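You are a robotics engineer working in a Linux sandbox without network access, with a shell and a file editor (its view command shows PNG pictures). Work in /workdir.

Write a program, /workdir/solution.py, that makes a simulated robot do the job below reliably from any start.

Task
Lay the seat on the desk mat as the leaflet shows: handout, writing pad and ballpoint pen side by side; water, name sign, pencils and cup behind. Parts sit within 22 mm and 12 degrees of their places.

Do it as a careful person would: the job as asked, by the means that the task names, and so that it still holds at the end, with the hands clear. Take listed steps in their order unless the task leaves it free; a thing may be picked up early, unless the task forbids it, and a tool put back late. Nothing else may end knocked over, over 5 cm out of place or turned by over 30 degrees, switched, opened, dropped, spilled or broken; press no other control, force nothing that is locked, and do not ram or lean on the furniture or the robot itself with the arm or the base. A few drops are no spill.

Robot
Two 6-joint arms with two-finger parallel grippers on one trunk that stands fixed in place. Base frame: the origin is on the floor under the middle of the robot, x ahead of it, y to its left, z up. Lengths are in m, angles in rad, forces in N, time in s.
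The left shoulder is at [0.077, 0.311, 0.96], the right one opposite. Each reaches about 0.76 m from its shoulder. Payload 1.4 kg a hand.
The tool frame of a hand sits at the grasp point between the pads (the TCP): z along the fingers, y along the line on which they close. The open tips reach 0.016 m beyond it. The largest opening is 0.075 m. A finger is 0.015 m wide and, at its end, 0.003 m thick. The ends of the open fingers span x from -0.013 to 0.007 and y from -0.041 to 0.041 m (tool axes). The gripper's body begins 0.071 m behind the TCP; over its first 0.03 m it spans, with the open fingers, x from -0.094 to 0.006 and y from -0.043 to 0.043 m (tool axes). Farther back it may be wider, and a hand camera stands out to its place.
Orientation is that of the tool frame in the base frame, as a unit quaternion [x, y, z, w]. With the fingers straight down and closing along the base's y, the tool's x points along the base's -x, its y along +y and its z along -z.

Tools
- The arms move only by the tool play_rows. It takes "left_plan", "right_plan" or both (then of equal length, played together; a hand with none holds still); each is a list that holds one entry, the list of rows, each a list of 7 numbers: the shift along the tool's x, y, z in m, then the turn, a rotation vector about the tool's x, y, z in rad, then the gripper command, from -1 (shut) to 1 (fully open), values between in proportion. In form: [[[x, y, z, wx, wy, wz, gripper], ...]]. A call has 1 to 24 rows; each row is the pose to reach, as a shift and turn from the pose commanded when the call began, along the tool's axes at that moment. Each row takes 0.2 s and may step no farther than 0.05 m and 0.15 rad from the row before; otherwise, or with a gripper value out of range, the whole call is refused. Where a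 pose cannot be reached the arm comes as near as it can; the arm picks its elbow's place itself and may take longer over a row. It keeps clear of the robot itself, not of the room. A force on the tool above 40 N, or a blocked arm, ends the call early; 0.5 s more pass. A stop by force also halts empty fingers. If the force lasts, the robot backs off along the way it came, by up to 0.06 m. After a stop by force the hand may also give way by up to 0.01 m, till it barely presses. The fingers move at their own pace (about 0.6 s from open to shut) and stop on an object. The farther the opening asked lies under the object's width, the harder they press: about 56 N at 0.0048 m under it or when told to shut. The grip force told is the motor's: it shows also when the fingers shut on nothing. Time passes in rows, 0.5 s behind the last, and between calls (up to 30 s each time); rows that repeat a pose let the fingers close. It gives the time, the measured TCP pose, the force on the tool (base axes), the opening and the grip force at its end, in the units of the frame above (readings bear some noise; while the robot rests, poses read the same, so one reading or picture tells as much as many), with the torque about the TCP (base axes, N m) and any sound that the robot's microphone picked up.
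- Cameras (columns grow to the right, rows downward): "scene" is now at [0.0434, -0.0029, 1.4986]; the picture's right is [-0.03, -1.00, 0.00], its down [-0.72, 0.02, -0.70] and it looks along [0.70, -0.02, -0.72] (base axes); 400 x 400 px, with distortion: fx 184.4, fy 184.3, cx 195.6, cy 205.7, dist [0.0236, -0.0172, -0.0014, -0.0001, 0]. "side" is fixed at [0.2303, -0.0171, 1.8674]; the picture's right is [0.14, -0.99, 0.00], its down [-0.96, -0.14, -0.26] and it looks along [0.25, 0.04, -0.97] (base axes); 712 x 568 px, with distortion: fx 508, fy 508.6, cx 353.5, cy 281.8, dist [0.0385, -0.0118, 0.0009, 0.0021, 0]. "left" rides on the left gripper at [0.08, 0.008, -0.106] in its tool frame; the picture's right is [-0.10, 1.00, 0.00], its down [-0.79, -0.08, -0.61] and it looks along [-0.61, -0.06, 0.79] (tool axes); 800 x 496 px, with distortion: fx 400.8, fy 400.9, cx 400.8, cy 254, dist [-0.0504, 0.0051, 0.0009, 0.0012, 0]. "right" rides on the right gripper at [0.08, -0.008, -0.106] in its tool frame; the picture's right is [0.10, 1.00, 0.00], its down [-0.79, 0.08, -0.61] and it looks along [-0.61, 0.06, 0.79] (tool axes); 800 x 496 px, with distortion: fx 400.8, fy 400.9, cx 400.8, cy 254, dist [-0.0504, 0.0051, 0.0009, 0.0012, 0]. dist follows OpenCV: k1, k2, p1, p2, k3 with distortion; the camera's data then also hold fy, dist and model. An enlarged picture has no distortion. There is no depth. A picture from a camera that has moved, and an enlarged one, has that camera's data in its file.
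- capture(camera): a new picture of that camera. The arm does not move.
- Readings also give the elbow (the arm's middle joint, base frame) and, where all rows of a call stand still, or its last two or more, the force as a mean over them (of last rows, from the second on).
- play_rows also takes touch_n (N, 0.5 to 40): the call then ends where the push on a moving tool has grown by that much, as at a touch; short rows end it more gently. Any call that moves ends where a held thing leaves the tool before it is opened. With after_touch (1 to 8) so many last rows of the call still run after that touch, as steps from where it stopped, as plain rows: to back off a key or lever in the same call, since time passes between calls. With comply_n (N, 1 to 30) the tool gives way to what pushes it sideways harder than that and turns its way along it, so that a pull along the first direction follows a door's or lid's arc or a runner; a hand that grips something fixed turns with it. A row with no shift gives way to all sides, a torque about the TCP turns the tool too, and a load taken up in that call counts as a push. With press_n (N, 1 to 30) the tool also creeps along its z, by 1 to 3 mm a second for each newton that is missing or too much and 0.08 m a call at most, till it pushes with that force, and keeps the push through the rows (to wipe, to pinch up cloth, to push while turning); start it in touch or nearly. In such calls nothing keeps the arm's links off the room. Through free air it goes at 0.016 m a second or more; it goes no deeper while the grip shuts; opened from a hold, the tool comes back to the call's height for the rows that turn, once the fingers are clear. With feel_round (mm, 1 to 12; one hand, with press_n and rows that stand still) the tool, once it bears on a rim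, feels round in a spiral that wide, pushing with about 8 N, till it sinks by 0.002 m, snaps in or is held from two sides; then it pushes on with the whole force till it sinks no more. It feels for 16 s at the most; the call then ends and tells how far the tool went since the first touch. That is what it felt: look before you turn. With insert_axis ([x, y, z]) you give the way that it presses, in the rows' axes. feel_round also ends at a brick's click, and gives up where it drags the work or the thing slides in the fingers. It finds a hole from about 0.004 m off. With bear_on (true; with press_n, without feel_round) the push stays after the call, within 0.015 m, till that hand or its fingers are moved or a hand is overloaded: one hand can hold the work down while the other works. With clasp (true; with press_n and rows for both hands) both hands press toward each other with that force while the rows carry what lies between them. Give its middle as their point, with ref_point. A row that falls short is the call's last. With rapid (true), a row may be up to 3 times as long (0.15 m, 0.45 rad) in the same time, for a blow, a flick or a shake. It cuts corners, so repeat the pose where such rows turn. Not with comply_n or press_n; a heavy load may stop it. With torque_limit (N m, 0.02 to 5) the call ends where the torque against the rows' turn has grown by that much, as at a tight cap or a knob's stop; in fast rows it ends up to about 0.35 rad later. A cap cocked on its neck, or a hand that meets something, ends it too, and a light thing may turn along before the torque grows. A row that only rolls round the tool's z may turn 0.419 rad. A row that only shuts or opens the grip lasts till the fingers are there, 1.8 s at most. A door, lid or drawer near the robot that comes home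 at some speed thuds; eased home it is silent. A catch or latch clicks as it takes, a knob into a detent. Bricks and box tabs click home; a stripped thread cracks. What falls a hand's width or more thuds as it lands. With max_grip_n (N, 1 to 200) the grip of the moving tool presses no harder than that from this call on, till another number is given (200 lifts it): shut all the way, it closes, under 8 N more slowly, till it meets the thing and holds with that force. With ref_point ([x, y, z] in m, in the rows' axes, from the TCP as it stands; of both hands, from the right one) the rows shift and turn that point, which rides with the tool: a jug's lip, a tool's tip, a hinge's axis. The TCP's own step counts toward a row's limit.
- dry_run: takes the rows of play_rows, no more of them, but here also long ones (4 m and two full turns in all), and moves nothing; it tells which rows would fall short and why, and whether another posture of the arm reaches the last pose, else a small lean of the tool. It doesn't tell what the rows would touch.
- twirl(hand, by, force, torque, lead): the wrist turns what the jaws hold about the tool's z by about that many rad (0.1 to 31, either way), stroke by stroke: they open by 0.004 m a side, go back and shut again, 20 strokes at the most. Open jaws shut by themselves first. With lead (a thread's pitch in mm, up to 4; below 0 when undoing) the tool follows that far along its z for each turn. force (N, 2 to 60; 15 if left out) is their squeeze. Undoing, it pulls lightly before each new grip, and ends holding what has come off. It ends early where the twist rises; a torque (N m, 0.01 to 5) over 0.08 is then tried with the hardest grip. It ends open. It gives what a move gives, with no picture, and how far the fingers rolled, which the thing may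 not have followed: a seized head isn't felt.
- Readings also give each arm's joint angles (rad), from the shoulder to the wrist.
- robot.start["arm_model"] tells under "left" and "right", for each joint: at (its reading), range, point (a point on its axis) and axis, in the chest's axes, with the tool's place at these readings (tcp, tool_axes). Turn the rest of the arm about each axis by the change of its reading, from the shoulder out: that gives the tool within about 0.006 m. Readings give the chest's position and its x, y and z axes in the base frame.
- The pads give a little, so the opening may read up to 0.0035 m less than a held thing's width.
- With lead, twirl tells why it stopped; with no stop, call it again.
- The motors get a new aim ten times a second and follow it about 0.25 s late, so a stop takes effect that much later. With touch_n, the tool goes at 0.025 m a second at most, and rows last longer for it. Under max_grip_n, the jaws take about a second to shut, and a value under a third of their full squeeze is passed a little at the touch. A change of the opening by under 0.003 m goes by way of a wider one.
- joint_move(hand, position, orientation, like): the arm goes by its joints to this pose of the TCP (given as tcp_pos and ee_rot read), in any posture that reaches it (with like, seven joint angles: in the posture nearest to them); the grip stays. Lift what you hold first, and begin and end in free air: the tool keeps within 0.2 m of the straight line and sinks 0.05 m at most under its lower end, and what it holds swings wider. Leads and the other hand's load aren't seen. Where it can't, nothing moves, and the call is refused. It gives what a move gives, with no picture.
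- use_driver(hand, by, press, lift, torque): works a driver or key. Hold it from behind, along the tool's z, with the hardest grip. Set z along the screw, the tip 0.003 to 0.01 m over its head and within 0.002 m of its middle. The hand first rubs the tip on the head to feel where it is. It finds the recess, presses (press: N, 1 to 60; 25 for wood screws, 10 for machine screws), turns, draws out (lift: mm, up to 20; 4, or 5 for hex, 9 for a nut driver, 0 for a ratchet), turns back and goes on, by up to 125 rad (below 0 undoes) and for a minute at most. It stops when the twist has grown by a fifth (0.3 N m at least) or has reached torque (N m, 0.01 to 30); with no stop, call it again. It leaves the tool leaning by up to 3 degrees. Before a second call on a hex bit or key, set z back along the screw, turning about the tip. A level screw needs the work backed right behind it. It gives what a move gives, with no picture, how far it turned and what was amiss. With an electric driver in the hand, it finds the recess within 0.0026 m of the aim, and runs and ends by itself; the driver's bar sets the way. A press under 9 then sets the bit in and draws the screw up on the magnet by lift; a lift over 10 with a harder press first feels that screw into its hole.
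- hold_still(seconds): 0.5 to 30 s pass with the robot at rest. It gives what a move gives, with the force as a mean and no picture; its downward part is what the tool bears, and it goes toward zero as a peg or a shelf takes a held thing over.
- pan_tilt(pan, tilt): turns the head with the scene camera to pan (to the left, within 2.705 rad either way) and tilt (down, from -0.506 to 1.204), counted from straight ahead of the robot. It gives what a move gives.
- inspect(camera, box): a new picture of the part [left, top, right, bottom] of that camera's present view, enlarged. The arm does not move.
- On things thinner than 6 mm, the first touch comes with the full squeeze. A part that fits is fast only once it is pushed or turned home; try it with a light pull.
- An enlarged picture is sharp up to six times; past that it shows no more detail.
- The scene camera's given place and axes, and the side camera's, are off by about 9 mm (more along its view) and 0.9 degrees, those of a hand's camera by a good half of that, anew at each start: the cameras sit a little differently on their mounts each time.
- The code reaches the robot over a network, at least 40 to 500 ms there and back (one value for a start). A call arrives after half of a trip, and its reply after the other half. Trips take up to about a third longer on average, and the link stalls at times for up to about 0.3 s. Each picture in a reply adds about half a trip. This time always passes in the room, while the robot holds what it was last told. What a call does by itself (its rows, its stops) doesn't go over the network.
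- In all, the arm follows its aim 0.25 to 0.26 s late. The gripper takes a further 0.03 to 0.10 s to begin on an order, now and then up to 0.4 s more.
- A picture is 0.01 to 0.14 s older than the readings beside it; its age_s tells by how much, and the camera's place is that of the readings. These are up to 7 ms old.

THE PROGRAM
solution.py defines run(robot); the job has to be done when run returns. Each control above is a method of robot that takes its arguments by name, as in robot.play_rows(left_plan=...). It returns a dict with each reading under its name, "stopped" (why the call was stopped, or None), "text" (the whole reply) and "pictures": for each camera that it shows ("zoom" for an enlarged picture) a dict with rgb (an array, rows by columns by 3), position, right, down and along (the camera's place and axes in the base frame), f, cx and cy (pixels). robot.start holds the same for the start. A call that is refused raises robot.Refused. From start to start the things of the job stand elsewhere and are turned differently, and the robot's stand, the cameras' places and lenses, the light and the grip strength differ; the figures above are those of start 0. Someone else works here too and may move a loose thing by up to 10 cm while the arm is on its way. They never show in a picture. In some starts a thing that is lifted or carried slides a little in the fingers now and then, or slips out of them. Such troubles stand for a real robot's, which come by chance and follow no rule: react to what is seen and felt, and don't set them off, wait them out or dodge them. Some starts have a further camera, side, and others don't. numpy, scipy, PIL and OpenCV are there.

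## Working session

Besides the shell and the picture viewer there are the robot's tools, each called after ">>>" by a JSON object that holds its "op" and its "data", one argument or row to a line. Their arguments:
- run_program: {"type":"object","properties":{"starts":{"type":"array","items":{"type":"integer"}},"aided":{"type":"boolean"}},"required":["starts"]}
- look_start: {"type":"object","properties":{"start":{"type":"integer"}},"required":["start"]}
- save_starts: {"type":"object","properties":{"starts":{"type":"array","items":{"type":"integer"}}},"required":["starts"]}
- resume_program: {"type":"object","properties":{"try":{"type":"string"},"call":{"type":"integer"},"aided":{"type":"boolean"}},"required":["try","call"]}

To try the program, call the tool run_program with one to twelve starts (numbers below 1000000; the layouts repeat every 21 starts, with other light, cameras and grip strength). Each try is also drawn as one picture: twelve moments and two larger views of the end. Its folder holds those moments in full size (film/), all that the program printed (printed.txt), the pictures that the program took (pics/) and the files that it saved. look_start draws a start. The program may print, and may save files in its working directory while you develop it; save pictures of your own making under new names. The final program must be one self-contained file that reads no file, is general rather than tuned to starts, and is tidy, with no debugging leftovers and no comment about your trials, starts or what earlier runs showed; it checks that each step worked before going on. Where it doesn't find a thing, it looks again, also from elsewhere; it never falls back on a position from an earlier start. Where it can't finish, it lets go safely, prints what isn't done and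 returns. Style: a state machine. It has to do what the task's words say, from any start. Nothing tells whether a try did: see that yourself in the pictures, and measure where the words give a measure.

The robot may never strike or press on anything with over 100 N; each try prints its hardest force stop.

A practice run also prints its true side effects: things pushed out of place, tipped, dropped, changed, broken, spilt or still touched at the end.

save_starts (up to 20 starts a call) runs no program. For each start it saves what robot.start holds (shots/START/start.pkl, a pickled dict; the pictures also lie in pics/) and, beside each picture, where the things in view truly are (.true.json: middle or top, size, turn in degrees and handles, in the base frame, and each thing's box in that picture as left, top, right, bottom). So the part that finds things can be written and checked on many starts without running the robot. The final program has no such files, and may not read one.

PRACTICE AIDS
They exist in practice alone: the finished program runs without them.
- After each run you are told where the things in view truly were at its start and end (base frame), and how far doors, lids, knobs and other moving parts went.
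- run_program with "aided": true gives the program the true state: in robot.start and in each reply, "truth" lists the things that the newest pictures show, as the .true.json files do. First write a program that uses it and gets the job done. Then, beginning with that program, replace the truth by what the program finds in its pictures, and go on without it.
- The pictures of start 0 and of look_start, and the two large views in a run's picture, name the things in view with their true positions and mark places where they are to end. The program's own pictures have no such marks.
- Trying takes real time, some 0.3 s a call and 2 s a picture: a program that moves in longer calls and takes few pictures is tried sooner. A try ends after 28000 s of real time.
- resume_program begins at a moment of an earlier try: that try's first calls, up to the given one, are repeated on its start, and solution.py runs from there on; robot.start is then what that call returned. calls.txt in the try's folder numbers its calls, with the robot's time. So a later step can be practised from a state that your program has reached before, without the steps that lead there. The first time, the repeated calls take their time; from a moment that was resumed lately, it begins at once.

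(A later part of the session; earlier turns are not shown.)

>>> {"op": "run_program", "data": {
  "starts": [319,320,321,322,323,324,325,326,327,328,329,330]
}}

```text
start 319: the program ran to its end; ended at 921 s after 538 calls; force stops 0; side effects: none; picture: runs/054_start319/film.png
truly, at the start (base frame, m): handout booklet middle [0.34, -0.328, 0.832], turned 87.0 degrees; blank writing pad middle [0.337, -0.375, 0.832], turned 96.0 degrees; ballpoint pen middle [0.491, 0.269, 0.77], turned 91.0 degrees; sign foot middle [0.457, 0.325, 0.761], turned -11.0 degrees; name plate middle [0.335, -0.42, 0.798], turned -3.0 degrees; sealed water bottle middle [0.506, -0.324, 0.818], turned -15.0 degrees; pencil block middle [0.341, -0.579, 0.767], turned 25.0 degrees; pencil middle [0.24, -0.475, 0.831], turned -93.0 degrees; pencil middle [0.276, -0.477, 0.831], turned -93.0 degrees; cup holder middle [0.55, -0.009, 0.771], turned 97.0 degrees; guest cup middle [0.328, 0.233, 0.793], turned 171.0 degrees; paper sorter middle [0.336, -0.41, 0.771], turned -93.0 degrees; serving board middle [0.412, 0.227, 0.758], turned -89.0 degrees; desk mat middle [0.405, -0.075, 0.751], turned -90.0 degrees; chart handout middle [0.635, -0.436, 0.75], its own corners [[0.481, -0.339, 0.75], [0.492, -0.549, 0.75], [0.789, -0.533, 0.75], [0.778, -0.323, 0.75]], 100% lying open; chart handout middle [0.638, -0.443, 0.751], its own corners [[0.492, -0.334, 0.751], [0.487, -0.544, 0.751], [0.784, -0.552, 0.751], [0.789, -0.342, 0.751]], 100% lying open
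truly, at the end (base frame, m): handout booklet middle [0.366, 0.042, 0.755], turned -90.0 degrees; blank writing pad middle [0.365, -0.136, 0.756], turned -90.0 degrees; ballpoint pen middle [0.364, -0.249, 0.76], turned 90.0 degrees; sign foot middle [0.527, -0.017, 0.764], turned -90.0 degrees; name plate middle [0.527, -0.017, 0.801], turned 90.0 degrees; sealed water bottle middle [0.526, 0.104, 0.82], turned 30.0 degrees; pencil block middle [0.524, -0.145, 0.77], turned -90.0 degrees; pencil middle [0.524, -0.159, 0.832], turned -88.0 degrees; pencil middle [0.523, -0.13, 0.832], turned -119.0 degrees; cup holder middle [0.521, -0.237, 0.771], turned -91.0 degrees; guest cup middle [0.521, -0.223, 0.795], turned 167.0 degrees; paper sorter middle [0.336, -0.41, 0.771], turned -93.0 degrees
truly, parts that move: head chair seat turns from 0 (shut) to 90 (open) degrees: 0 at the start, 0 to 0 on the way, 0 at the end
The seat is laid.

start 320: the program ran to its end; ended at 855 s after 587 calls; force stops 0; side effects: none; picture: runs/054_start320/film.png
truly, at the start (base frame, m): handout booklet middle [0.434, -0.262, 0.832], turned 99.0 degrees; blank writing pad middle [0.436, -0.307, 0.832], turned 101.0 degrees; ballpoint pen middle [0.59, 0.388, 0.77], turned 91.0 degrees; sign foot middle [0.478, -0.001, 0.764], turned -74.0 degrees; name plate middle [0.437, -0.352, 0.798], turned 2.0 degrees; sealed water bottle middle [0.58, -0.331, 0.818], turned 103.0 degrees; pencil block middle [0.528, -0.158, 0.77], turned 82.0 degrees; pencil middle [0.348, -0.415, 0.831], turned -88.0 degrees; pencil middle [0.384, -0.414, 0.831], turned -88.0 degrees; cup holder middle [0.642, 0.201, 0.771], turned -28.0 degrees; guest cup middle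 [0.42, 0.332, 0.793], turned -146.0 degrees; paper sorter middle [0.437, -0.342, 0.771], turned -88.0 degrees; desk mat middle [0.505, 0.025, 0.751], turned -90.0 degrees
truly, at the end (base frame, m): handout booklet middle [0.468, 0.138, 0.755], turned -90.0 degrees; blank writing pad middle [0.47, -0.037, 0.756], turned -90.0 degrees; ballpoint pen middle [0.468, -0.149, 0.76], turned 90.0 degrees; sign foot middle [0.625, 0.082, 0.764], turned -90.0 degrees; name plate middle [0.622, 0.083, 0.801], turned 90.0 degrees; sealed water bottle middle [0.628, 0.203, 0.82], turned 104.0 degrees; pencil block middle [0.618, -0.052, 0.77], turned 89.0 degrees; pencil middle [0.616, -0.041, 0.832], turned 14.0 degrees; pencil middle [0.617, -0.066, 0.832], turned -45.0 degrees; cup holder middle [0.624, -0.138, 0.771], turned -90.0 degrees; guest cup middle [0.625, -0.124, 0.795], turned -180.0 degrees; paper sorter middle [0.437, -0.342, 0.771], turned -88.0 degrees
truly, parts that move: head chair seat turns from 0 (shut) to 90 (open) degrees: 0 at the start, 0 to 0 on the way, 0 at the end
The seat is laid.

start 321: the program ran to its end; ended at 1170 s after 684 calls; force stops 0; side effects: none; picture: runs/054_start321/film.png
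truly, at the start (base frame, m): handout booklet middle [0.441, -0.262, 0.832], turned 103.0 degrees; blank writing pad middle [0.446, -0.307, 0.832], turned 105.0 degrees; ballpoint pen middle [0.566, 0.367, 0.77], turned 90.0 degrees; sign foot middle [0.424, 0.035, 0.764], turned 99.0 degrees; name plate middle [0.451, -0.352, 0.798], turned 6.0 degrees; sealed water bottle middle [0.416, -0.164, 0.82], turned 92.0 degrees; pencil block middle [0.598, -0.089, 0.77], turned -37.0 degrees; pencil middle [0.366, -0.422, 0.831], turned -84.0 degrees; pencil middle [0.402, -0.418, 0.831], turned -84.0 degrees; cup holder middle [0.532, 0.046, 0.771], turned 30.0 degrees; guest cup middle [0.384, 0.328, 0.793], turned -105.0 degrees; paper sorter middle [0.45, -0.342, 0.771], turned -84.0 degrees; serving board middle [0.486, 0.326, 0.758], turned -90.0 degrees
truly, at the end (base frame, m): handout booklet middle [0.465, 0.135, 0.755], turned -91.0 degrees; blank writing pad middle [0.467, -0.036, 0.756], turned -90.0 degrees; ballpoint pen middle [0.461, -0.151, 0.76], turned 90.0 degrees; sign foot middle [0.626, 0.083, 0.764], turned 90.0 degrees; name plate middle [0.626, 0.089, 0.801], turned 90.0 degrees; sealed water bottle middle [0.63, 0.207, 0.82], turned 77.0 degrees; pencil block middle [0.619, -0.046, 0.77], turned -90.0 degrees; pencil middle [0.618, -0.057, 0.832], turned -32.0 degrees; pencil middle [0.62, -0.032, 0.832], turned 29.0 degrees; cup holder middle [0.626, -0.136, 0.771], turned -90.0 degrees; guest cup middle [0.625, -0.121, 0.795], turned -134.0 degrees
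truly, parts that move: head chair seat turns from 0 (shut) to 90 (open) degrees: 0 at the start, 0 to 0 on the way, 0 at the end
The seat is laid.

start 322: the program ran to its end; ended at 1507 s after 1037 calls; force stops 0; side effects: none; picture: runs/054_start322/film.png
truly, at the start (base frame, m): handout booklet middle [0.387, -0.186, 0.832], turned 99.0 degrees; blank writing pad middle [0.386, -0.231, 0.832], turned 98.0 degrees; ballpoint pen middle [0.534, 0.421, 0.77], turned 90.0 degrees; sign foot middle [0.57, 0.327, 0.766], turned 81.0 degrees; name plate middle [0.385, -0.276, 0.798], turned -1.0 degrees; sealed water bottle middle [0.548, -0.461, 0.776], turned -151.0 degrees; pencil block middle [0.652, -0.146, 0.767], turned 158.0 degrees; pencil middle [0.292, -0.335, 0.831], turned -91.0 degrees; pencil middle [0.328, -0.335, 0.831], turned -91.0 degrees; cup holder middle [0.487, 0.15, 0.771], turned 126.0 degrees; guest cup middle [0.313, 0.398, 0.793], turned -86.0 degrees; paper sorter middle [0.385, -0.266, 0.771], turned -91.0 degrees; serving board middle [0.455, 0.38, 0.758], turned -90.0 degrees
truly, at the end (base frame, m): handout booklet middle [0.418, 0.19, 0.755], turned -90.0 degrees; blank writing pad middle [0.412, 0.014, 0.756], turned -90.0 degrees; ballpoint pen middle [0.417, -0.101, 0.76], turned 90.0 degrees; sign foot middle [0.573, 0.13, 0.764], turned -90.0 degrees; name plate middle [0.358, -0.054, 0.804], turned 110.0 degrees; sealed water bottle middle [0.577, 0.254, 0.82], turned -154.0 degrees; pencil block middle [0.575, 0.007, 0.77], turned 90.0 degrees; pencil middle [0.579, -0.003, 0.832], turned 9.0 degrees; pencil middle [0.575, 0.025, 0.832], turned -26.0 degrees; cup holder middle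 [0.573, -0.09, 0.771], turned -91.0 degrees; guest cup middle [0.573, -0.077, 0.795], turned -58.0 degrees; serving board middle [0.455, 0.38, 0.758], turned -90.0 degrees; paper sorter middle [0.385, -0.263, 0.771], turned -90.0 degrees
truly, parts that move: head chair seat turns from 0 (shut) to 90 (open) degrees: 0 at the start, 0 to 0 on the way, 0 at the end
CARRY: the right arm was stopped: stopped in row 10 (right hand): the held thing left the tool; the commanded pose is now the measured one
CARRY: the left arm was stopped: stopped in row 1 (left hand): the held thing left the tool; the commanded pose is now the measured one
INSERT: the name plate does not go into the sign foot
INSERT: the name plate does not go into the sign foot
INSERT: the name plate does not go into the sign foot
INSERT: the name plate does not go into the sign foot
HAND_OVER: the other hand cannot take the name plate
HAND_OVER: the other hand cannot take the name plate
HAND_OVER: the other hand cannot take the name plate
HAND_OVER: the other hand cannot take the name plate
HAND_OVER: the other hand cannot take the name plate
HAND_OVER: the other hand cannot take the name plate
HAND_OVER: the other hand cannot take the name plate
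CARRY: the bottle has turned in the fingers
PICK: the right arm was stopped: stopped in row 5 (right hand): the held thing left the tool; the commanded pose is now the measured one
Not done: name plate.

start 323: the program ran to its end; ended at 989 s after 639 calls; force stops 0; side effects: none; picture: runs/054_start323/film.png
truly, at the start (base frame, m): handout booklet middle [0.397, -0.132, 0.832], turned 151.0 degrees; blank writing pad middle [0.398, -0.177, 0.832], turned 105.0 degrees; ballpoint pen middle [0.522, 0.484, 0.77], turned 90.0 degrees; sign foot middle [0.536, 0.122, 0.764], turned 55.0 degrees; name plate middle [0.4, -0.222, 0.798], turned 2.0 degrees; sealed water bottle middle [0.37, -0.489, 0.817], turned 64.0 degrees; pencil block middle [0.383, -0.339, 0.771], turned 86.0 degrees; pencil middle [0.31, -0.285, 0.831], turned -88.0 degrees; pencil middle [0.346, -0.284, 0.831], turned -88.0 degrees; cup holder middle [0.428, 0.256, 0.771], turned 20.0 degrees; guest cup middle [0.308, 0.462, 0.793], turned -43.0 degrees; desk mat middle [0.455, 0.125, 0.751], turned -90.0 degrees; paper sorter middle [0.4, -0.212, 0.771], turned -88.0 degrees; serving board middle [0.442, 0.443, 0.758], turned -90.0 degrees; gel pen middle [0.607, -0.643, 0.755], turned 92.0 degrees
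truly, at the end (base frame, m): handout booklet middle [0.416, 0.236, 0.755], turned -90.0 degrees; blank writing pad middle [0.417, 0.061, 0.756], turned -91.0 degrees; ballpoint pen middle [0.417, -0.049, 0.76], turned 90.0 degrees; sign foot middle [0.572, 0.18, 0.764], turned -86.0 degrees; name plate middle [0.572, 0.181, 0.801], turned -86.0 degrees; sealed water bottle middle [0.579, 0.3, 0.82], turned 154.0 degrees; pencil block middle [0.575, 0.052, 0.77], turned -90.0 degrees; pencil middle [0.574, 0.038, 0.832], turned -44.0 degrees; pencil middle [0.574, 0.066, 0.832], turned -30.0 degrees; cup holder middle [0.574, -0.037, 0.771], turned -90.0 degrees; guest cup middle [0.573, -0.023, 0.795], turned -118.0 degrees; serving board middle [0.442, 0.443, 0.758], turned -90.0 degrees
truly, parts that move: head chair seat turns from 0 (shut) to 90 (open) degrees: 0 at the start, 0 to 0 on the way, 0 at the end
PICK: the fingers missed the name plate
PICK: the fingers missed the name plate
The seat is laid.

start 324: the program ran to its end; ended at 1205 s after 613 calls; force stops 0; side effects: none; picture: runs/054_start324/film.png
truly, at the start (base frame, m): handout booklet middle [0.494, -0.332, 0.832], turned 91.0 degrees; blank writing pad middle [0.489, -0.376, 0.832], turned 93.0 degrees; ballpoint pen middle [0.654, 0.281, 0.77], turned 88.0 degrees; sign foot middle [0.726, 0.173, 0.766], turned 61.0 degrees; name plate middle [0.485, -0.421, 0.798], turned -6.0 degrees; sealed water bottle middle [0.619, -0.245, 0.82], turned -107.0 degrees; pencil block middle [0.449, -0.244, 0.77], turned 18.0 degrees; pencil middle [0.387, -0.472, 0.831], turned -96.0 degrees; pencil middle [0.423, -0.475, 0.831], turned -96.0 degrees; cup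 holder middle [0.541, 0.044, 0.771], turned -45.0 degrees; guest cup middle [0.449, 0.247, 0.793], turned -92.0 degrees; paper sorter middle [0.486, -0.411, 0.771], turned -96.0 degrees; serving board middle [0.574, 0.243, 0.758], turned -92.0 degrees
truly, at the end (base frame, m): handout booklet middle [0.515, 0.041, 0.755], turned -90.0 degrees; blank writing pad middle [0.516, -0.129, 0.756], turned -89.0 degrees; ballpoint pen middle [0.513, -0.247, 0.76], turned 90.0 degrees; sign foot middle [0.674, -0.019, 0.764], turned -90.0 degrees; name plate middle [0.672, -0.012, 0.801], turned 90.0 degrees; sealed water bottle middle [0.673, 0.101, 0.82], turned -77.0 degrees; pencil block middle [0.669, -0.146, 0.77], turned -89.0 degrees; pencil middle [0.668, -0.131, 0.832], turned -15.0 degrees; pencil middle [0.673, -0.156, 0.832], turned 0.0 degrees; cup holder middle [0.664, -0.237, 0.771], turned -88.0 degrees; guest cup middle [0.663, -0.222, 0.795], turned -152.0 degrees; paper sorter middle [0.486, -0.411, 0.771], turned -96.0 degrees
truly, parts that move: head chair seat turns from 0 (shut) to 90 (open) degrees: 0 at the start, 0 to 0 on the way, 0 at the end
The seat is laid.

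start 325: the program ran to its end; ended at 814 s after 591 calls; force stops 0; side effects: none; picture: runs/054_start325/film.png
truly, at the start (base frame, m): handout booklet middle [0.483, -0.181, 0.832], turned 96.0 degrees; blank writing pad middle [0.482, -0.226, 0.832], turned 98.0 degrees; ballpoint pen middle [0.623, 0.439, 0.77], turned 91.0 degrees; sign foot middle [0.721, 0.152, 0.764], turned 94.0 degrees; name plate middle [0.482, -0.271, 0.798], turned -1.0 degrees; sealed water bottle middle [0.742, -0.042, 0.818], turned 55.0 degrees; pencil block middle [0.433, -0.462, 0.767], turned 66.0 degrees; pencil middle [0.389, -0.33, 0.831], turned -91.0 degrees; pencil middle [0.425, -0.33, 0.831], turned -91.0 degrees; cup holder middle [0.404, 0.273, 0.771], turned 83.0 degrees; guest cup middle [0.419, 0.393, 0.793], turned -89.0 degrees; serving board middle [0.544, 0.396, 0.758], turned -89.0 degrees; paper sorter middle [0.482, -0.261, 0.771], turned -91.0 degrees
truly, at the end (base frame, m): handout booklet middle [0.52, 0.187, 0.755], turned -91.0 degrees; blank writing pad middle [0.518, 0.014, 0.756], turned -91.0 degrees; ballpoint pen middle [0.517, -0.099, 0.76], turned 89.0 degrees; sign foot middle [0.684, 0.131, 0.764], turned 90.0 degrees; name plate middle [0.682, 0.131, 0.801], turned 90.0 degrees; sealed water bottle middle [0.683, 0.251, 0.82], turned 100.0 degrees; pencil block middle [0.668, 0.006, 0.77], turned 90.0 degrees; pencil middle [0.665, -0.005, 0.832], turned -105.0 degrees; pencil middle [0.669, 0.02, 0.832], turned 15.0 degrees; cup holder middle [0.667, -0.087, 0.771], turned -90.0 degrees; guest cup middle [0.668, -0.073, 0.795], turned -165.0 degrees
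truly, parts that move: head chair seat turns from 0 (shut) to 90 (open) degrees: 0 at the start, 0 to 0 on the way, 0 at the end
PICK: the left arm was stopped: stopped in row 1 (left hand): the held thing left the tool; the commanded pose is now the measured one
The seat is laid.

start 326: the program ran to its end; ended at 1000 s after 629 calls; force stops 0; side effects: none; picture: runs/054_start326/film.png
truly, at the start (base frame, m): handout booklet middle [0.448, -0.185, 0.832], turned 96.0 degrees; blank writing pad middle [0.448, -0.23, 0.832], turned 99.0 degrees; ballpoint pen middle [0.584, 0.421, 0.77], turned 90.0 degrees; sign foot middle [0.553, 0.336, 0.766], turned -105.0 degrees; name plate middle [0.448, -0.275, 0.798], turned 0.0 degrees; sealed water bottle middle [0.541, -0.46, 0.817], turned -68.0 degrees; pencil block middle [0.632, -0.122, 0.77], turned 44.0 degrees; pencil middle [0.356, -0.335, 0.831], turned -90.0 degrees; pencil middle [0.392, -0.335, 0.831], turned -90.0 degrees; cup holder middle [0.539, 0.091, 0.771], turned 148.0 degrees; guest cup middle [0.456, 0.403, 0.793], turned 66.0 degrees; desk mat middle [0.505, 0.075, 0.751], turned -90.0 degrees; paper sorter middle [0.448, -0.265, 0.771], turned -90.0 degrees; serving board middle [0.505, 0.38, 0.758], turned -90.0 degrees
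truly, at the end (base frame, m): handout booklet middle [0.468, 0.184, 0.755], turned -91.0 degrees; blank writing pad middle [0.467, 0.016, 0.756], turned -90.0 degrees; ballpoint pen middle [0.459, -0.095, 0.76], turned 90.0 degrees; sign foot middle [0.628, 0.133, 0.764], turned 90.0 degrees; name plate middle [0.628, 0.132, 0.801], turned 90.0 degrees; sealed water bottle middle [0.627, 0.248, 0.82], turned 8.0 degrees; pencil block middle [0.623, -0.002, 0.77], turned 89.0 degrees; pencil middle [0.623, -0.016, 0.832], turned 31.0 degrees; pencil middle [0.623, 0.013, 0.832], turned 14.0 degrees; cup holder middle [0.624, -0.088, 0.771], turned -91.0 degrees; guest cup middle [0.625, -0.075, 0.795], turned 102.0 degrees
truly, parts that move: head chair seat turns from 0 (shut) to 90 (open) degrees: 0 at the start, 0 to 0 on the way, 0 at the end
CARRY: the cup has left the fingers
The seat is laid.

start 327: the program ran to its end; ended at 951 s after 556 calls; force stops 0; side effects: none; picture: runs/054_start327/film.png
truly, at the start (base frame, m): handout booklet middle [0.398, -0.185, 0.832], turned 96.0 degrees; blank writing pad middle [0.398, -0.23, 0.832], turned 99.0 degrees; ballpoint pen middle [0.534, 0.421, 0.77], turned 90.0 degrees; sign foot middle [0.582, 0.274, 0.765], turned 103.0 degrees; name plate middle [0.398, -0.275, 0.798], turned 0.0 degrees; sealed water bottle middle [0.328, -0.43, 0.817], turned 58.0 degrees; pencil block middle [0.387, -0.15, 0.769], turned -1.0 degrees; pencil middle [0.306, -0.335, 0.831], turned -90.0 degrees; pencil middle [0.342, -0.335, 0.831], turned -90.0 degrees; cup holder middle [0.296, 0.246, 0.771], turned 161.0 degrees; guest cup middle [0.4, 0.394, 0.793], turned 139.0 degrees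; desk mat middle [0.455, 0.075, 0.751], turned -90.0 degrees; paper sorter middle [0.398, -0.265, 0.771], turned -90.0 degrees; serving board middle [0.455, 0.38, 0.758], turned -90.0 degrees
truly, at the end (base frame, m): handout booklet middle [0.418, 0.191, 0.755], turned -90.0 degrees; blank writing pad middle [0.418, 0.015, 0.756], turned -90.0 degrees; ballpoint pen middle [0.417, -0.094, 0.76], turned 90.0 degrees; sign foot middle [0.575, 0.13, 0.764], turned 90.0 degrees; name plate middle [0.575, 0.131, 0.801], turned 90.0 degrees; sealed water bottle middle [0.567, 0.246, 0.82], turned 73.0 degrees; pencil block middle [0.567, -0.002, 0.77], turned 90.0 degrees; pencil middle [0.567, -0.016, 0.832], turned -44.0 degrees; pencil middle [0.567, 0.012, 0.832], turned -60.0 degrees; cup holder middle [0.573, -0.082, 0.771], turned -90.0 degrees; guest cup middle [0.574, -0.07, 0.795], turned -177.0 degrees; serving board middle [0.455, 0.38, 0.758], turned -90.0 degrees
truly, parts that move: head chair seat turns from 0 (shut) to 90 (open) degrees: 0 at the start, 0 to 0 on the way, 0 at the end
PICK: the left arm was stopped: stopped in row 1 (left hand): the held thing left the tool; the commanded pose is now the measured one
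The seat is laid.

start 328: the program ran to its end; ended at 853 s after 625 calls; force stops 0; side effects: none; picture: runs/054_start328/film.png
truly, at the start (base frame, m): handout booklet middle [0.398, -0.285, 0.832], turned 96.0 degrees; blank writing pad middle [0.398, -0.33, 0.832], turned 99.0 degrees; ballpoint pen middle [0.535, 0.348, 0.77], turned 98.0 degrees; sign foot middle [0.43, 0.071, 0.764], turned -106.0 degrees; name plate middle [0.398, -0.375, 0.798], turned 0.0 degrees; sealed water bottle middle [0.495, -0.507, 0.817], turned 180.0 degrees; pencil block middle [0.571, -0.23, 0.77], turned 48.0 degrees; pencil middle [0.306, -0.435, 0.831], turned -90.0 degrees; pencil middle [0.342, -0.435, 0.831], turned -90.0 degrees; cup holder middle [0.599, 0.092, 0.771], turned -65.0 degrees; guest cup middle [0.339, 0.278, 0.793], turned -82.0 degrees; paper sorter middle [0.398, -0.365, 0.771], turned -90.0 degrees; serving board middle [0.463, 0.296, 0.758], turned -82.0 degrees; desk mat middle [0.455, -0.025, 0.751], turned -90.0 degrees
truly, at the end (base frame, m): handout booklet middle [0.417, 0.089, 0.755], turned -90.0 degrees; blank writing pad middle [0.417, -0.084, 0.756], turned -90.0 degrees; ballpoint pen middle [0.405, -0.198, 0.76], turned 86.0 degrees; sign foot middle [0.57, 0.034, 0.764], turned -94.0 degrees; name plate middle [0.569, 0.033, 0.801], turned 86.0 degrees; sealed water bottle middle [0.575, 0.149, 0.82], turned -103.0 degrees; pencil block middle [0.571, -0.096, 0.77], turned 90.0 degrees; pencil middle [0.571, -0.11, 0.832], turned -105.0 degrees; pencil middle [0.571, -0.083, 0.832], turned -30.0 degrees; cup holder middle [0.575, -0.186, 0.771], turned -90.0 degrees; guest cup middle [0.574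, -0.172, 0.795], turned -100.0 degrees; paper sorter middle [0.398, -0.365, 0.771], turned -90.0 degrees
truly, parts that move: head chair seat turns from 0 (shut) to 90 (open) degrees: 0 at the start, 0 to 0 on the way, 0 at the end
CARRY: the left arm was stopped: stopped in row 9 (left hand): the held thing left the tool; the commanded pose is now the measured one
CARRY: the right arm was stopped: stopped in row 11 (right hand): the held thing left the tool; the commanded pose is now the measured one
The seat is laid.

start 329: the program ran to its end; ended at 1098 s after 632 calls; force stops 0; side effects: none; picture: runs/054_start329/film.png
truly, at the start (base frame, m): handout booklet middle [0.453, -0.241, 0.832], turned 98.0 degrees; blank writing pad middle [0.455, -0.286, 0.832], turned 101.0 degrees; ballpoint pen middle [0.584, 0.371, 0.77], turned 90.0 degrees; sign foot middle [0.636, 0.284, 0.766], turned 76.0 degrees; name plate middle [0.457, -0.331, 0.798], turned 2.0 degrees; sealed water bottle middle [0.501, -0.148, 0.82], turned -142.0 degrees; pencil block middle [0.634, -0.199, 0.769], turned -76.0 degrees; pencil middle [0.367, -0.394, 0.831], turned -88.0 degrees; pencil middle [0.403, -0.393, 0.831], turned -88.0 degrees; cup holder middle [0.427, 0.222, 0.771], turned 172.0 degrees; guest cup middle [0.414, 0.318, 0.793], turned -84.0 degrees; serving board middle [0.505, 0.33, 0.758], turned -90.0 degrees; paper sorter middle [0.456, -0.321, 0.771], turned -88.0 degrees
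truly, at the end (base frame, m): handout booklet middle [0.469, 0.139, 0.755], turned -90.0 degrees; blank writing pad middle [0.467, -0.034, 0.756], turned -91.0 degrees; ballpoint pen middle [0.455, -0.145, 0.76], turned 90.0 degrees; sign foot middle [0.625, 0.083, 0.764], turned -90.0 degrees; name plate middle [0.625, 0.093, 0.801], turned 90.0 degrees; sealed water bottle middle [0.63, 0.199, 0.82], turned -112.0 degrees; pencil block middle [0.614, -0.042, 0.77], turned -89.0 degrees; pencil middle [0.615, -0.056, 0.832], turned -89.0 degrees; pencil middle [0.613, -0.028, 0.832], turned 30.0 degrees; cup holder middle [0.625, -0.138, 0.771], turned -92.0 degrees; guest cup middle [0.624, -0.123, 0.795], turned -120.0 degrees
truly, parts that move: head chair seat turns from 0 (shut) to 90 (open) degrees: 0 at the start, 0 to 0 on the way, 0 at the end
PICK: the right arm was stopped: stopped in row 1 (right hand): the held thing left the tool; the commanded pose is now the measured one
The seat is laid.

start 330: the program ran to its end; ended at 903 s after 623 calls; force stops 0; side effects: none; picture: runs/054_start330/film.png
truly, at the start (base frame, m): handout booklet middle [0.341, -0.307, 0.832], turned 103.0 degrees; blank writing pad middle [0.345, -0.352, 0.832], turned 102.0 degrees; ballpoint pen middle [0.51, 0.346, 0.77], turned 89.0 degrees; sign foot middle [0.297, 0.129, 0.764], turned 59.0 degrees; name plate middle [0.348, -0.397, 0.798], turned 5.0 degrees; sealed water bottle middle [0.444, -0.156, 0.82], turned -161.0 degrees; pencil block middle [0.248, -0.16, 0.77], turned 9.0 degrees; pencil middle [0.262, -0.465, 0.831], turned -85.0 degrees; pencil middle [0.298, -0.462, 0.831], turned -85.0 degrees; cup holder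 middle [0.445, 0.236, 0.772], turned 36.0 degrees; guest cup middle [0.305, 0.308, 0.793], turned -91.0 degrees; paper sorter middle [0.347, -0.387, 0.771], turned -85.0 degrees; serving board middle [0.43, 0.306, 0.758], turned -91.0 degrees; desk mat middle [0.405, -0.025, 0.751], turned -90.0 degrees; chart handout middle [0.635, -0.386, 0.75], its own corners [[0.481, -0.289, 0.75], [0.492, -0.499, 0.75], [0.789, -0.483, 0.75], [0.778, -0.273, 0.75]], 100% lying open; chart handout middle [0.638, -0.393, 0.751], its own corners [[0.492, -0.284, 0.751], [0.487, -0.494, 0.751], [0.784, -0.502, 0.751], [0.789, -0.292, 0.751]], 100% lying open
truly, at the end (base frame, m): handout booklet middle [0.367, 0.086, 0.755], turned -90.0 degrees; blank writing pad middle [0.366, -0.087, 0.756], turned -90.0 degrees; ballpoint pen middle [0.357, -0.192, 0.76], turned 89.0 degrees; sign foot middle [0.526, 0.03, 0.764], turned 90.0 degrees; name plate middle [0.525, 0.029, 0.801], turned 90.0 degrees; sealed water bottle middle [0.525, 0.151, 0.82], turned -101.0 degrees; pencil block middle [0.523, -0.093, 0.77], turned -90.0 degrees; pencil middle [0.522, -0.106, 0.832], turned 89.0 degrees; pencil middle [0.522, -0.079, 0.832], turned 44.0 degrees; cup holder middle [0.522, -0.188, 0.771], turned -92.0 degrees; guest cup middle [0.523, -0.174, 0.795], turned -153.0 degrees; paper sorter middle [0.347, -0.386, 0.771], turned -85.0 degrees
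truly, parts that move: head chair seat turns from 0 (shut) to 90 (open) degrees: 0 at the start, 0 to 0 on the way, 0 at the end
The seat is laid.
```

View /workdir/runs/054_start322/film.png

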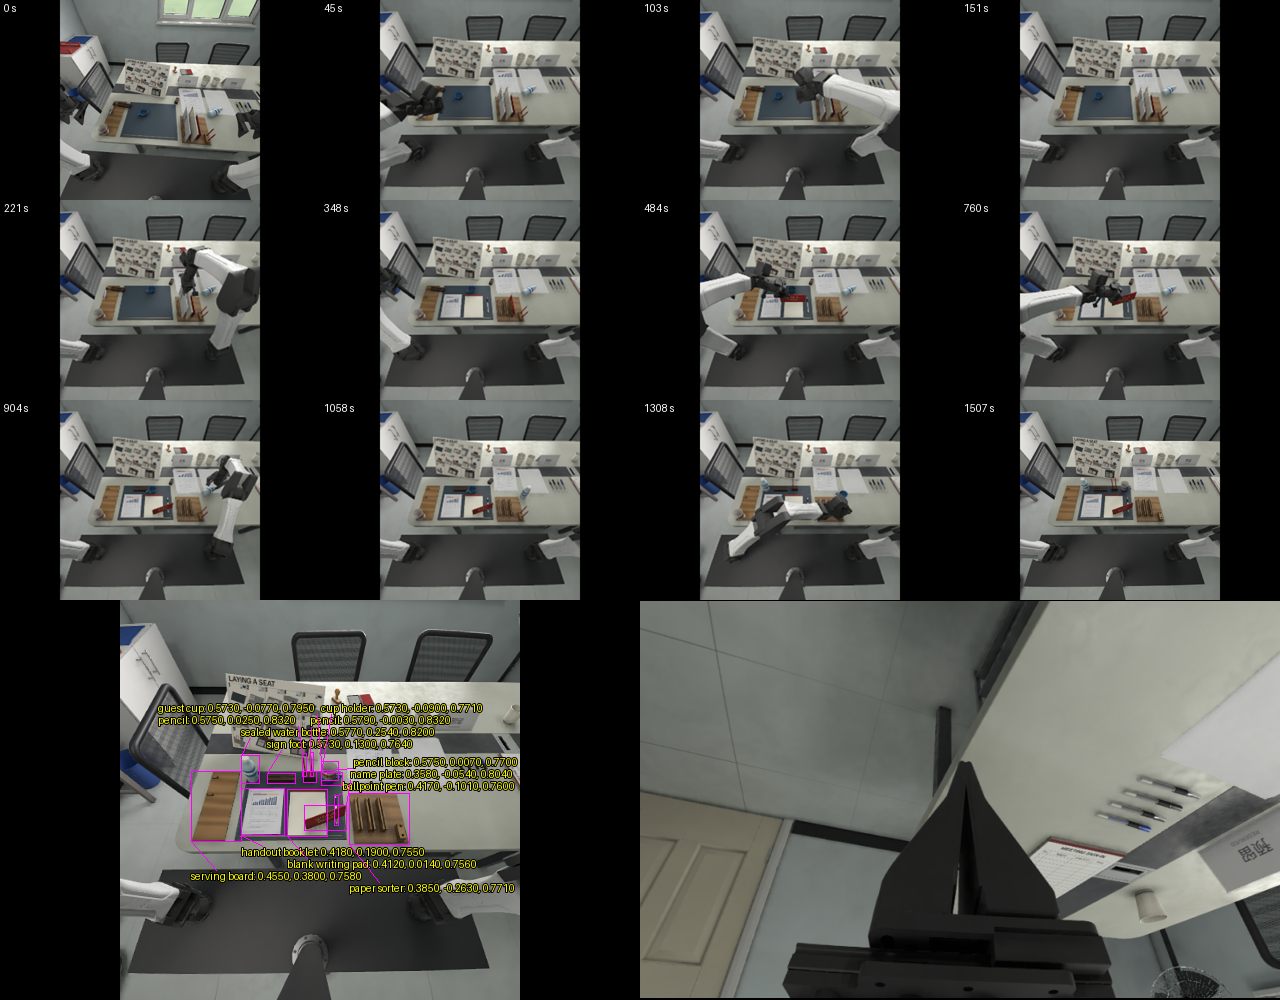

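```bash
cd /workdir && ls runs/054_start322 | head -20 && ls runs/054_start322/pics | wc -l && grep -n "left the tool\|thud" runs/054_start322/calls.txt | head; sed -n 1,5p runs/054_start322/calls.txt | cut -c1-300; cp solution.py /tmp/final_054.py; cp -r src /tmp/src_054
```

```text
calls.txt
film
film.png
pics
printed.txt
solution.py
996
1 3.2 s play_rows
2 4.1 s joint_move
3 7.3 s play_rows
4 8.2 s joint_move
5 9.5 s pan_tilt
```

```bash
cd /workdir && cat src/80_job.py
```

```text
# ---------------------------------------------------------------- the job

HEAD_POSES = [(0.0, 1.05), (0.12, 0.95), (-0.12, 1.15)]
SEARCH_POINTS = grid([-0.08, 0.12], [-0.55, -0.3, 0.0, 0.3], [0.0])
MOST_ATTEMPTS, MOST_SETBACKS = 9, 25
SLIDE = np.array([0.012, 0, 0.012, 0, 0.2, 0])      # how far a thing may have slid in the fingers
GIVE = np.repeat([2 * MM, 0.02], 3)                 # how far a held thing may be from where the arm's readings put it


class State(Enum):
    SET_UP = auto()
    CALIBRATE = auto()
    LOOK = auto()
    SEARCH = auto()
    CHOOSE = auto()
    PICK = auto()
    CARRY = auto()
    SET_DOWN = auto()
    LAY = auto()
    INSERT = auto()
    HAND_OVER = auto()
    PUSH = auto()
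    WITHDRAW = auto()
    RECOVER = auto()
    REDIRECT = auto()
    LET_DOWN = auto()
    DONE = auto()


def tour(postures, start, count):
    """So many postures that differ as much as can be, each followed by the nearest."""
    chosen = [0][:len(postures)]
    while 0 < len(chosen) < count:
        chosen.append(norm(postures[:, None] - postures[chosen]).min(1).argmax())
    while chosen:
        start = postures[chosen.pop(np.abs(postures[chosen] - start).max(1).argmin())]
        yield start


class Job:
    """The state machine: each state is a method that returns the next one."""

    def __init__(self, robot):
        self.arms = [Arm(robot, name) for name in ("left", "right")]
        self.eyes, self.world = Eyes(robot, self.arms), World()
        self.planner = self.step = None
        self.setbacks = 0
        self.doubted = False    # the last approach was broken off, so the next one rests on a second look
        self.unseen, self.wanted, self.held, self.calibrated = [], [], [], []

    def run(self):
        state = State.SET_UP
        while state is not State.DONE:
            try:
                state = getattr(self, state.name.lower())()
            except (Setback, ValueError, IndexError) as setback:    # the latter two: nothing to fit or to choose from
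                print(f"{state.name}: {setback}")
                self.setbacks += 1
                state = State.RECOVER if self.planner and self.setbacks < MOST_SETBACKS + 4 else State.DONE
        undone = [part.name for part in self.world.parts if part.face_down or not self.is_laid(part)]
        print(f"Not done: {', '.join(undone)}." if undone else "The seat is laid.")

    # ---- what the states share

    def is_laid(self, part, limits=WELL):
        if part.pose is None or part in self.unseen or any(move.thing is part for move in self.held):
            return False
        return part.berth in part.seats if part.seats else part.berth is None and part.is_within(*limits)

    def is_ready(self, part):
        """Whether the job can go on past this part. The foot may stand roughly until the plate is in it."""
        if part.shape is FOOT and part.set_down:
            return self.is_laid(part, SQUARELY if self.world.riders(part) else ROUGHLY)
        return self.is_laid(part, WELL if part.set_down or part.is_sheet else SQUARELY)

    def to_do(self):
        parts = []
        for part in self.world.parts:
            has_host = all(seat.host in parts or self.is_ready(seat.host) for seat in part.seats)
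            if has_host and part.attempts < MOST_ATTEMPTS and not self.is_ready(part):
                parts.append(part)
        return parts

    def other(self, arm):
        return self.arms[arm is self.arms[0]]

    def free_arms(self):
        return [arm for arm in self.arms if all(move.arm is not arm for move in self.held)]

    def travel(self, arm, goal):
        """Take the arm, with what it holds, to these joint angles."""
        balls, carried = hand_balls(max(arm.opening, arm.gap)), []
        for move in (move for move in self.held if move.arm is arm):
            carried.append(move.thing)
            balls = np.vstack([balls, move.load])
        if np.abs(goal - arm.aim).max() > 0.02:
            search = RouteSearch(arm, goal, balls, self.planner.obstacles(arm, *carried), bool(carried), self.planner.random)
            arm.follow(search.best(), 0.7 if carried else 1)
        if not carried:
            arm.settle()

    def sight(self, thing, view):
        """Fit the thing in a view whose camera may be some millimetres off: across its view, or failing that along it too."""
        frame, sigma = pose(thing.middle, view.camera[:3, :3]), np.repeat([0.4 * MM, 0.006], 3)
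        across, along = (fit_shape(thing.shape, thing.pose, [view], self.world.solids(thing), frame,
                                   (0.014, 0.014, depth, 0, 0, 0), sigma) for depth in (0, 0.016))
        return along if across.edges <= 0.6 and along.edges > 0.72 else across

    def approach(self, arm, thing, hover):
        """Go near the thing, see that it is still there, and return by how much the hand finds it shifted."""
        self.travel(arm, arm.solve(hover))
        fit = self.sight(thing, self.eyes.hand_view(arm))
        shift = carry(fit.pose, thing.shape.middle) - thing.middle
        is_there = fit.edges > 0.6 and fit.colour > 0.3
        self.doubted = not (is_there or self.doubted or thing.berth or fit.seen < 0.15)
        if self.doubted:
            raise Setback(f"the {thing.name} is no longer where it was")
        return shift * is_there

    def fit_held(self, move, views, search, sigma):
        """Find the held thing in the views, and from that how it sits in the fingers. Tell how well it was seen."""
        thing, tool = move.thing, move.arm.tool
        thing.pose = tool @ inv(move.hold)
        others = self.world.solids(thing, move.end.berth and move.end.berth.host)
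        best = fit_in_hand(thing.shape, thing.pose, views, others, tool, search, sigma)
        if best.quality > GLIMPSED:
            turned_by = apart(thing.pose, best.pose)[1]
            thing.pose, move.hold = best.pose, inv(best.pose) @ tool
            if turned_by > 11 * DEG:
                raise Setback(f"the {thing.name} has turned in the fingers")
        return best.quality

    def views_of_berth(self, move, posts):
        """Views of the held thing and its host from all sides, with the cameras fixed on the host."""
        watcher, host = self.other(move.arm), move.end.berth.host
        move.thing.pose = move.arm.tool @ inv(move.hold)
        views = [self.eyes.hand_view(move.arm), self.eyes.scene_view(carry(move.end.pose, move.thing.shape.cloud))]
        posts.sort(key=lambda q: norm(q - watcher.q))
        for q in posts:
            watcher.opening = 0.0
            self.travel(watcher, q)
            views.append(self.eyes.hand_view(watcher, carry(move.end.pose, (move.end.berth.depth + 0.012) * UP)))
        fits = [self.sight(host, view) for view in views]
        for view, fit in zip(views, fits):
            view.camera = host.pose @ inv(fit.pose) @ view.camera
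        views = [view for view, fit in zip(views, fits) if fit.quality > GLIMPSED and fit.seen > 0.25]
        if not views:
            raise Setback(f"the {host.name} is no longer where it was")
        return views

    def line_up(self, move, posts):
        """See the held thing over its berth, and return by how much it was misjudged."""
        if move.grips.is_thin:
            move.arm.settle()
        expected = move.arm.tool @ inv(move.hold)
        quality = self.fit_held(move, self.views_of_berth(move, posts), SLIDE + [0, 4 * MM, 0, 0, 0, 0], GIVE)
        if quality < FOUND and move.thing.shape is PENCIL:
            raise Setback(f"the {move.thing.name} is not to be seen over the {move.end.berth.host.name}")
        return apart(expected, move.thing.pose)[0]

    def stands_in_berth(self, move, posts):
        """A pencil that has missed its hole may give way in the fingers, which feels as if it went in."""
        views = self.views_of_berth(move, posts)
        fit = fit_shape(PENCIL, move.end.pose, views, self.world.solids(move.thing), move.end.pose, (0, 0, 0, 0.1, 0.1, 0), GIVE / 2)
        return fit.edges > 0.7 and fit.quality > GLIMPSED

    def enter(self, move, across):
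        """Feel the held thing into the berth's mouth, also a little to either side, and tell whether it went in."""
        arm = move.arm
        for aside in pose(np.outer([0, 2 * MM, -2 * MM], across)):
            arm.move(aside @ move.over_mouth(3 * MM), pace=0.1)
            if arm.lag > 1.5 * BEARING:
                break
            arm.move(aside @ move.over_mouth(-8.5 * MM), pace=0.04)
            if arm.lag < BEARING:
                arm.move(aside @ move.over_mouth(2.5 * MM - move.end.berth.depth), pace=0.06)
                if arm.lag < 1.5 * BEARING:
                    return True
            arm.move(aside @ move.over_mouth(5 * MM), pace=0.1)
        return False

    def let_go(self, move, opening=0):
        move.arm.open(max(move.release, move.arm.gap + 5 * MM, opening))
        self.held.remove(move)
        move.arm.move(hovering(move.arm.tool), slack=0.03)

    def leave(self, move, T):
        """Note that the thing is left at this pose."""
        move.thing.pose, move.thing.berth, move.thing.set_down = T, move.end.berth, move.end.kind is Kind.PLACE

    # ---- the states

    def set_up(self):
        for arm in self.arms:
            arm.follow([REST])
            arm.anchor()
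        if not any(self.eyes.find_mat(pan, tilt) for pan, tilt in HEAD_POSES):
            raise Setback("the desk mat is not in sight")
        self.planner = Planner(self.world, self.arms, self.eyes.stand)
        self.unseen = self.world.survey(self.eyes.scene_view())
        return State.CALIBRATE

    def calibrate(self):
        arm = self.arms[len(self.calibrated)]
        calibration = self.eyes.calibrations[arm]
        arm.open(WIDEST)
        fingertips = self.eyes.capture(arm.name)
        postures, _ = self.planner.viewpoints(arm, np.zeros(3), (0.3, 0.48), 0.19, 10 * DEG)
        for q in tour(postures, arm.q, 9):
            arm.opening = 0.0
            self.travel(arm, q)
            arm.rest()
            calibration.sight_mat(self.eyes.capture(arm.name), self.world.solids())
            if calibration.sightings and not calibration.sight_fingertips(fingertips):
                arm.open(WIDEST, rows=5)
                fingertips = self.eyes.capture(arm.name)
        if not calibration.is_sound():
            raise Setback(f"the {arm.name} hand's pictures of the mat do not agree")
        self.calibrated.append(arm)
        return State.WITHDRAW

    def look(self):
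        self.unseen = self.world.survey(self.eyes.scene_view(), [move.thing for move in self.held])
        return State.REDIRECT if self.held else State.CHOOSE

    def search(self):
        """Look for the wanted things with the hands' cameras: where they were, then all over the table."""
        for thing in self.wanted:
            thing.attempts += 1
        for point in [thing.middle for thing in self.wanted if thing.pose is not None] + list(SEARCH_POINTS):
            arm = min(self.arms, key=lambda arm: norm(arm.foot[:3, 3] - point))
            postures, eyes = self.planner.viewpoints(arm, point, (0.25, 0.4), 0.17, 15 * DEG)
            if len(postures):
                self.travel(self.other(arm), REST)
                arm.opening = 0.0
                self.travel(arm, postures[np.argmax(unit(eyes[:12] - point)[:, 2])])
                view = self.eyes.hand_view(arm)
                self.unseen = [thing for thing in self.unseen if self.world.find(thing, view) <= FOUND]
            if not set(self.wanted) & set(self.unseen):
                break
        for thing in set(self.wanted) & set(self.unseen):
            thing.attempts += MOST_ATTEMPTS // 2
        for arm in self.arms:
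            self.travel(arm, REST)
        return State.CHOOSE

    def choose(self):
        to_do = self.to_do()
        if not to_do or self.setbacks >= MOST_SETBACKS:
            return State.DONE
        self.wanted = [thing for thing in self.unseen if thing is to_do[0] or (thing.pose is None and not thing.attempts)]
        if self.wanted:
            return State.SEARCH
        self.step = self.planner.next_step(to_do)
        if not self.step or self.step.thing.attempts > MOST_ATTEMPTS:
            to_do[0].attempts += MOST_ATTEMPTS // 2
            return State.LOOK
        self.step.thing.attempts += 1
        return State.PUSH if isinstance(self.step, Push) else State.PICK

    def pick(self):
        move = self.step
        arm, thing = move.arm, move.thing
        arm.opening = move.grips.opening
        tool = thing.pose @ move.hold
        shift = self.approach(arm, thing, hovering(tool))
        if move.grips.is_thin:      # the picture tells well only where it is between the jaws
            shift = shift @ tool[:3, 1] * tool[:3, 1]
        tool = pose(shift) @ tool
        is_there = arm.reaches(hovering(tool, 0.04), hovering(tool, 0.018)) and arm.reaches(tool)
        self.held.append(move)
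        if is_there and thing.least_gap:
            arm.shut_softly(thing.least_gap)
        elif is_there:
            arm.shut(thing.squeeze)
        if not move.is_gripped():
            self.let_go(move, move.grips.opening)
            move.grips.distrust(move.hold)
            raise Setback(f"the fingers missed the {thing.name}")
        for giver in self.held[:-1]:
            self.let_go(giver)
            self.travel(giver.arm, REST)
        thing.berth = None
        arm.move(raised(tool, move.start.lift), pace=0.25)
        return State.CARRY

    def carry(self):
        move = self.step
        arm, thing = move.arm, move.thing
        lift = 0 if move.end.kind is Kind.AIR else move.end.lift
        self.travel(arm, arm.solve(raised(move.end.pose @ move.hold, lift)))
        if not arm.is_holding:
            raise Setback(f"the {thing.name} has left the fingers")
        if move.end.berth:
            return State.INSERT
        if thing.is_sheet or thing.shape is PLATE:
            view = self.eyes.scene_view(carry(arm.tool @ inv(move.hold), thing.shape.cloud))
        else:
            view = self.eyes.hand_view(arm)
        self.fit_held(move, [view], SLIDE, (2 * MM, 0.3 * MM, 2 * MM, 0.005, 0.05, 0.005))
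        if move.end.kind is Kind.AIR:
            return State.HAND_OVER
        return State.LAY if thing.is_sheet else State.SET_DOWN

    def set_down(self):
        move = self.step
        arm, tool = move.arm, move.end.pose @ move.hold
        laden = arm.tool_at(arm.aim) @ inv(arm.tool) @ tool if arm.lag < -BEARING else tool     # makes up for the sag
        arm.move(raised(laden, 10 * MM), slack=0.025)
        arm.move(laden, raised(tool, -0.5 * MM), pace=0.08, slack=0.025)
        self.leave(move, self.world.rested(move.thing, move.end.pose))
        self.let_go(move)
        return State.WITHDRAW

    def lay(self):
        move = self.step
        arm, tool = move.arm, move.end.pose @ move.hold
        arm.move(raised(tool, 8 * MM))
        arm.move(raised(tool, -MM), pace=0.1)
        arm.open(WIDEST, rows=8)
        self.held.remove(move)
        self.leave(move, tipped_up(move.end.pose, -LAY_ANGLE))
        for T in shedding(move.end.pose, tool):
            arm.move(T, pace=0.2)
        arm.move(raised(arm.tool, 0.04))
        return State.WITHDRAW

    def insert(self):
        move = self.step
        move.arm.move(move.over_mouth(12 * MM), pace=0.2)
        posts = [] if move.thing.shape is PLATE else self.planner.watching_posts(self.other(move.arm), move.thing, move.end.berth)
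        for axis in (1, 0, 1, 0, 1):
            is_in = self.line_up(move, posts) < 4 * MM and self.enter(move, move.end.berth.pose[:3, axis])
            if is_in and (move.thing.shape is not PENCIL or self.stands_in_berth(move, posts)):
                self.leave(move, move.end.pose)
                self.let_go(move)
                return State.WITHDRAW
            move.arm.move(move.over_mouth(7 * MM + max(move.arm.lag, 0)), pace=0.1)
        raise Setback(f"the {move.thing.name} does not go into the {move.end.berth.host.name}")

    def hand_over(self):
        giver = self.step
        self.step = self.planner.plan(giver.thing, [], keep_clear=giver.keep_clear, hands=[(self.other(giver.arm), giver.grips)])
        if not self.step:
            raise Setback(f"the other hand cannot take the {giver.thing.name}")
        return State.PICK

    def push(self):
        push = self.step
        arm, thing = push.arm, push.thing
        arm.opening = push.opening
        shift = self.approach(arm, thing, raised(push.start, 0.04))
        tips = carry(push.start, FINGERTIPS)
        height = np.min(tips[:, 2] - self.world.heights(tips))
        must_feel = thing.is_sheet and height < 12 * MM
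        if must_feel:
            shift = (arm.feel_floor(raised(push.start, -height)) - MM) * UP
        start, end = pose(shift) @ np.array([push.start, push.end])
        if shift[2] > 12 * MM or not arm.reaches(raised(start, 0 if must_feel else 0.03), start):
            raise Setback(f"the fingers came down on something beside the {thing.name}")
        arm.move(end, pace=0.08)
        shift = (end - start)[:3, 3]
        back = pose(-8 * MM * unit(shift))
        arm.move(back @ end, hovering(back @ end), pace=0.25)
        for part in (thing, *self.world.riders(thing)):
            part.pose = pose(0.4 * shift) @ part.pose
        return State.WITHDRAW

    def withdraw(self):
        for arm in self.free_arms():
            self.travel(arm, REST)
        return State.LOOK if len(self.calibrated) == len(self.arms) else State.CALIBRATE

    def recover(self):
        """Find out what is still held, and lift the hands clear of whatever may have fallen."""
        for arm in self.arms:
            arm.steady_jaws()
        for move in self.held:
            move.thing.pose, move.thing.berth = self.world.rested(move.thing, move.arm.tool @ inv(move.hold)), None
            move.thing.has_fallen |= not move.arm.is_holding
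        self.held = [move for move in self.held if move.arm.is_holding]
        for giver in self.held[:-1]:
            self.let_go(giver)
        for arm in self.arms:
            if arm.tool[2, 3] < 0.16:
                arm.move(raised(arm.tool, 0.05), pace=0.25, slack=0.05)
            arm.anchor()
        for move in self.held:
            move.thing.pose = move.arm.tool @ inv(move.hold)
        return State.WITHDRAW

    def redirect(self):
        """Choose anew where the held thing goes: aside, if its host has been moved or it has failed too often."""
        move = self.held[0]
        thing = move.thing
        thing.attempts += 1
        limits = ROUGHLY if thing.shape is PLATE else WELL
        is_vain = thing.attempts > MOST_ATTEMPTS // 2 or self.setbacks >= MOST_SETBACKS
        barred = [seat.host for seat in thing.seats if is_vain or not seat.host.is_within(*limits)]
        keep_clear = [*move.keep_clear, *(solid for host in barred for solid in host.solids(host.place))]
        as_held = replace(move.grips, tools=move.hold[None], costs=np.zeros(1))
        self.step = self.planner.plan(thing, [], keep_clear=keep_clear, hands=[(move.arm, as_held)], in_hand=True)
        if not self.step or thing.attempts > MOST_ATTEMPTS + 2 or self.setbacks > MOST_SETBACKS:
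            return State.LET_DOWN
        self.held = [self.step]
        return State.CARRY

    def let_down(self):
        """Lower a thing that cannot be taken anywhere till it nearly touches, and let go of it."""
        move = self.held[0]
        arm, thing, drops = move.arm, move.thing, np.arange(0, 0.3, 3 * MM)
        balls = np.vstack([hand_balls(move.release), move.load])
        gaps = clearance(carry(raised(arm.tool, -drops), balls[:, :3]), balls[:, 3], self.planner.obstacles(arm, thing))
        arm.move(raised(arm.tool, -drops[np.argmax(gaps < 3 * MM)]), pace=0.2, slack=0.1)
        thing.pose, thing.set_down = self.world.rested(thing, arm.tool @ inv(move.hold)), False
        self.let_go(move)
        return State.WITHDRAW


def run(robot):
    Job(robot).run()
```

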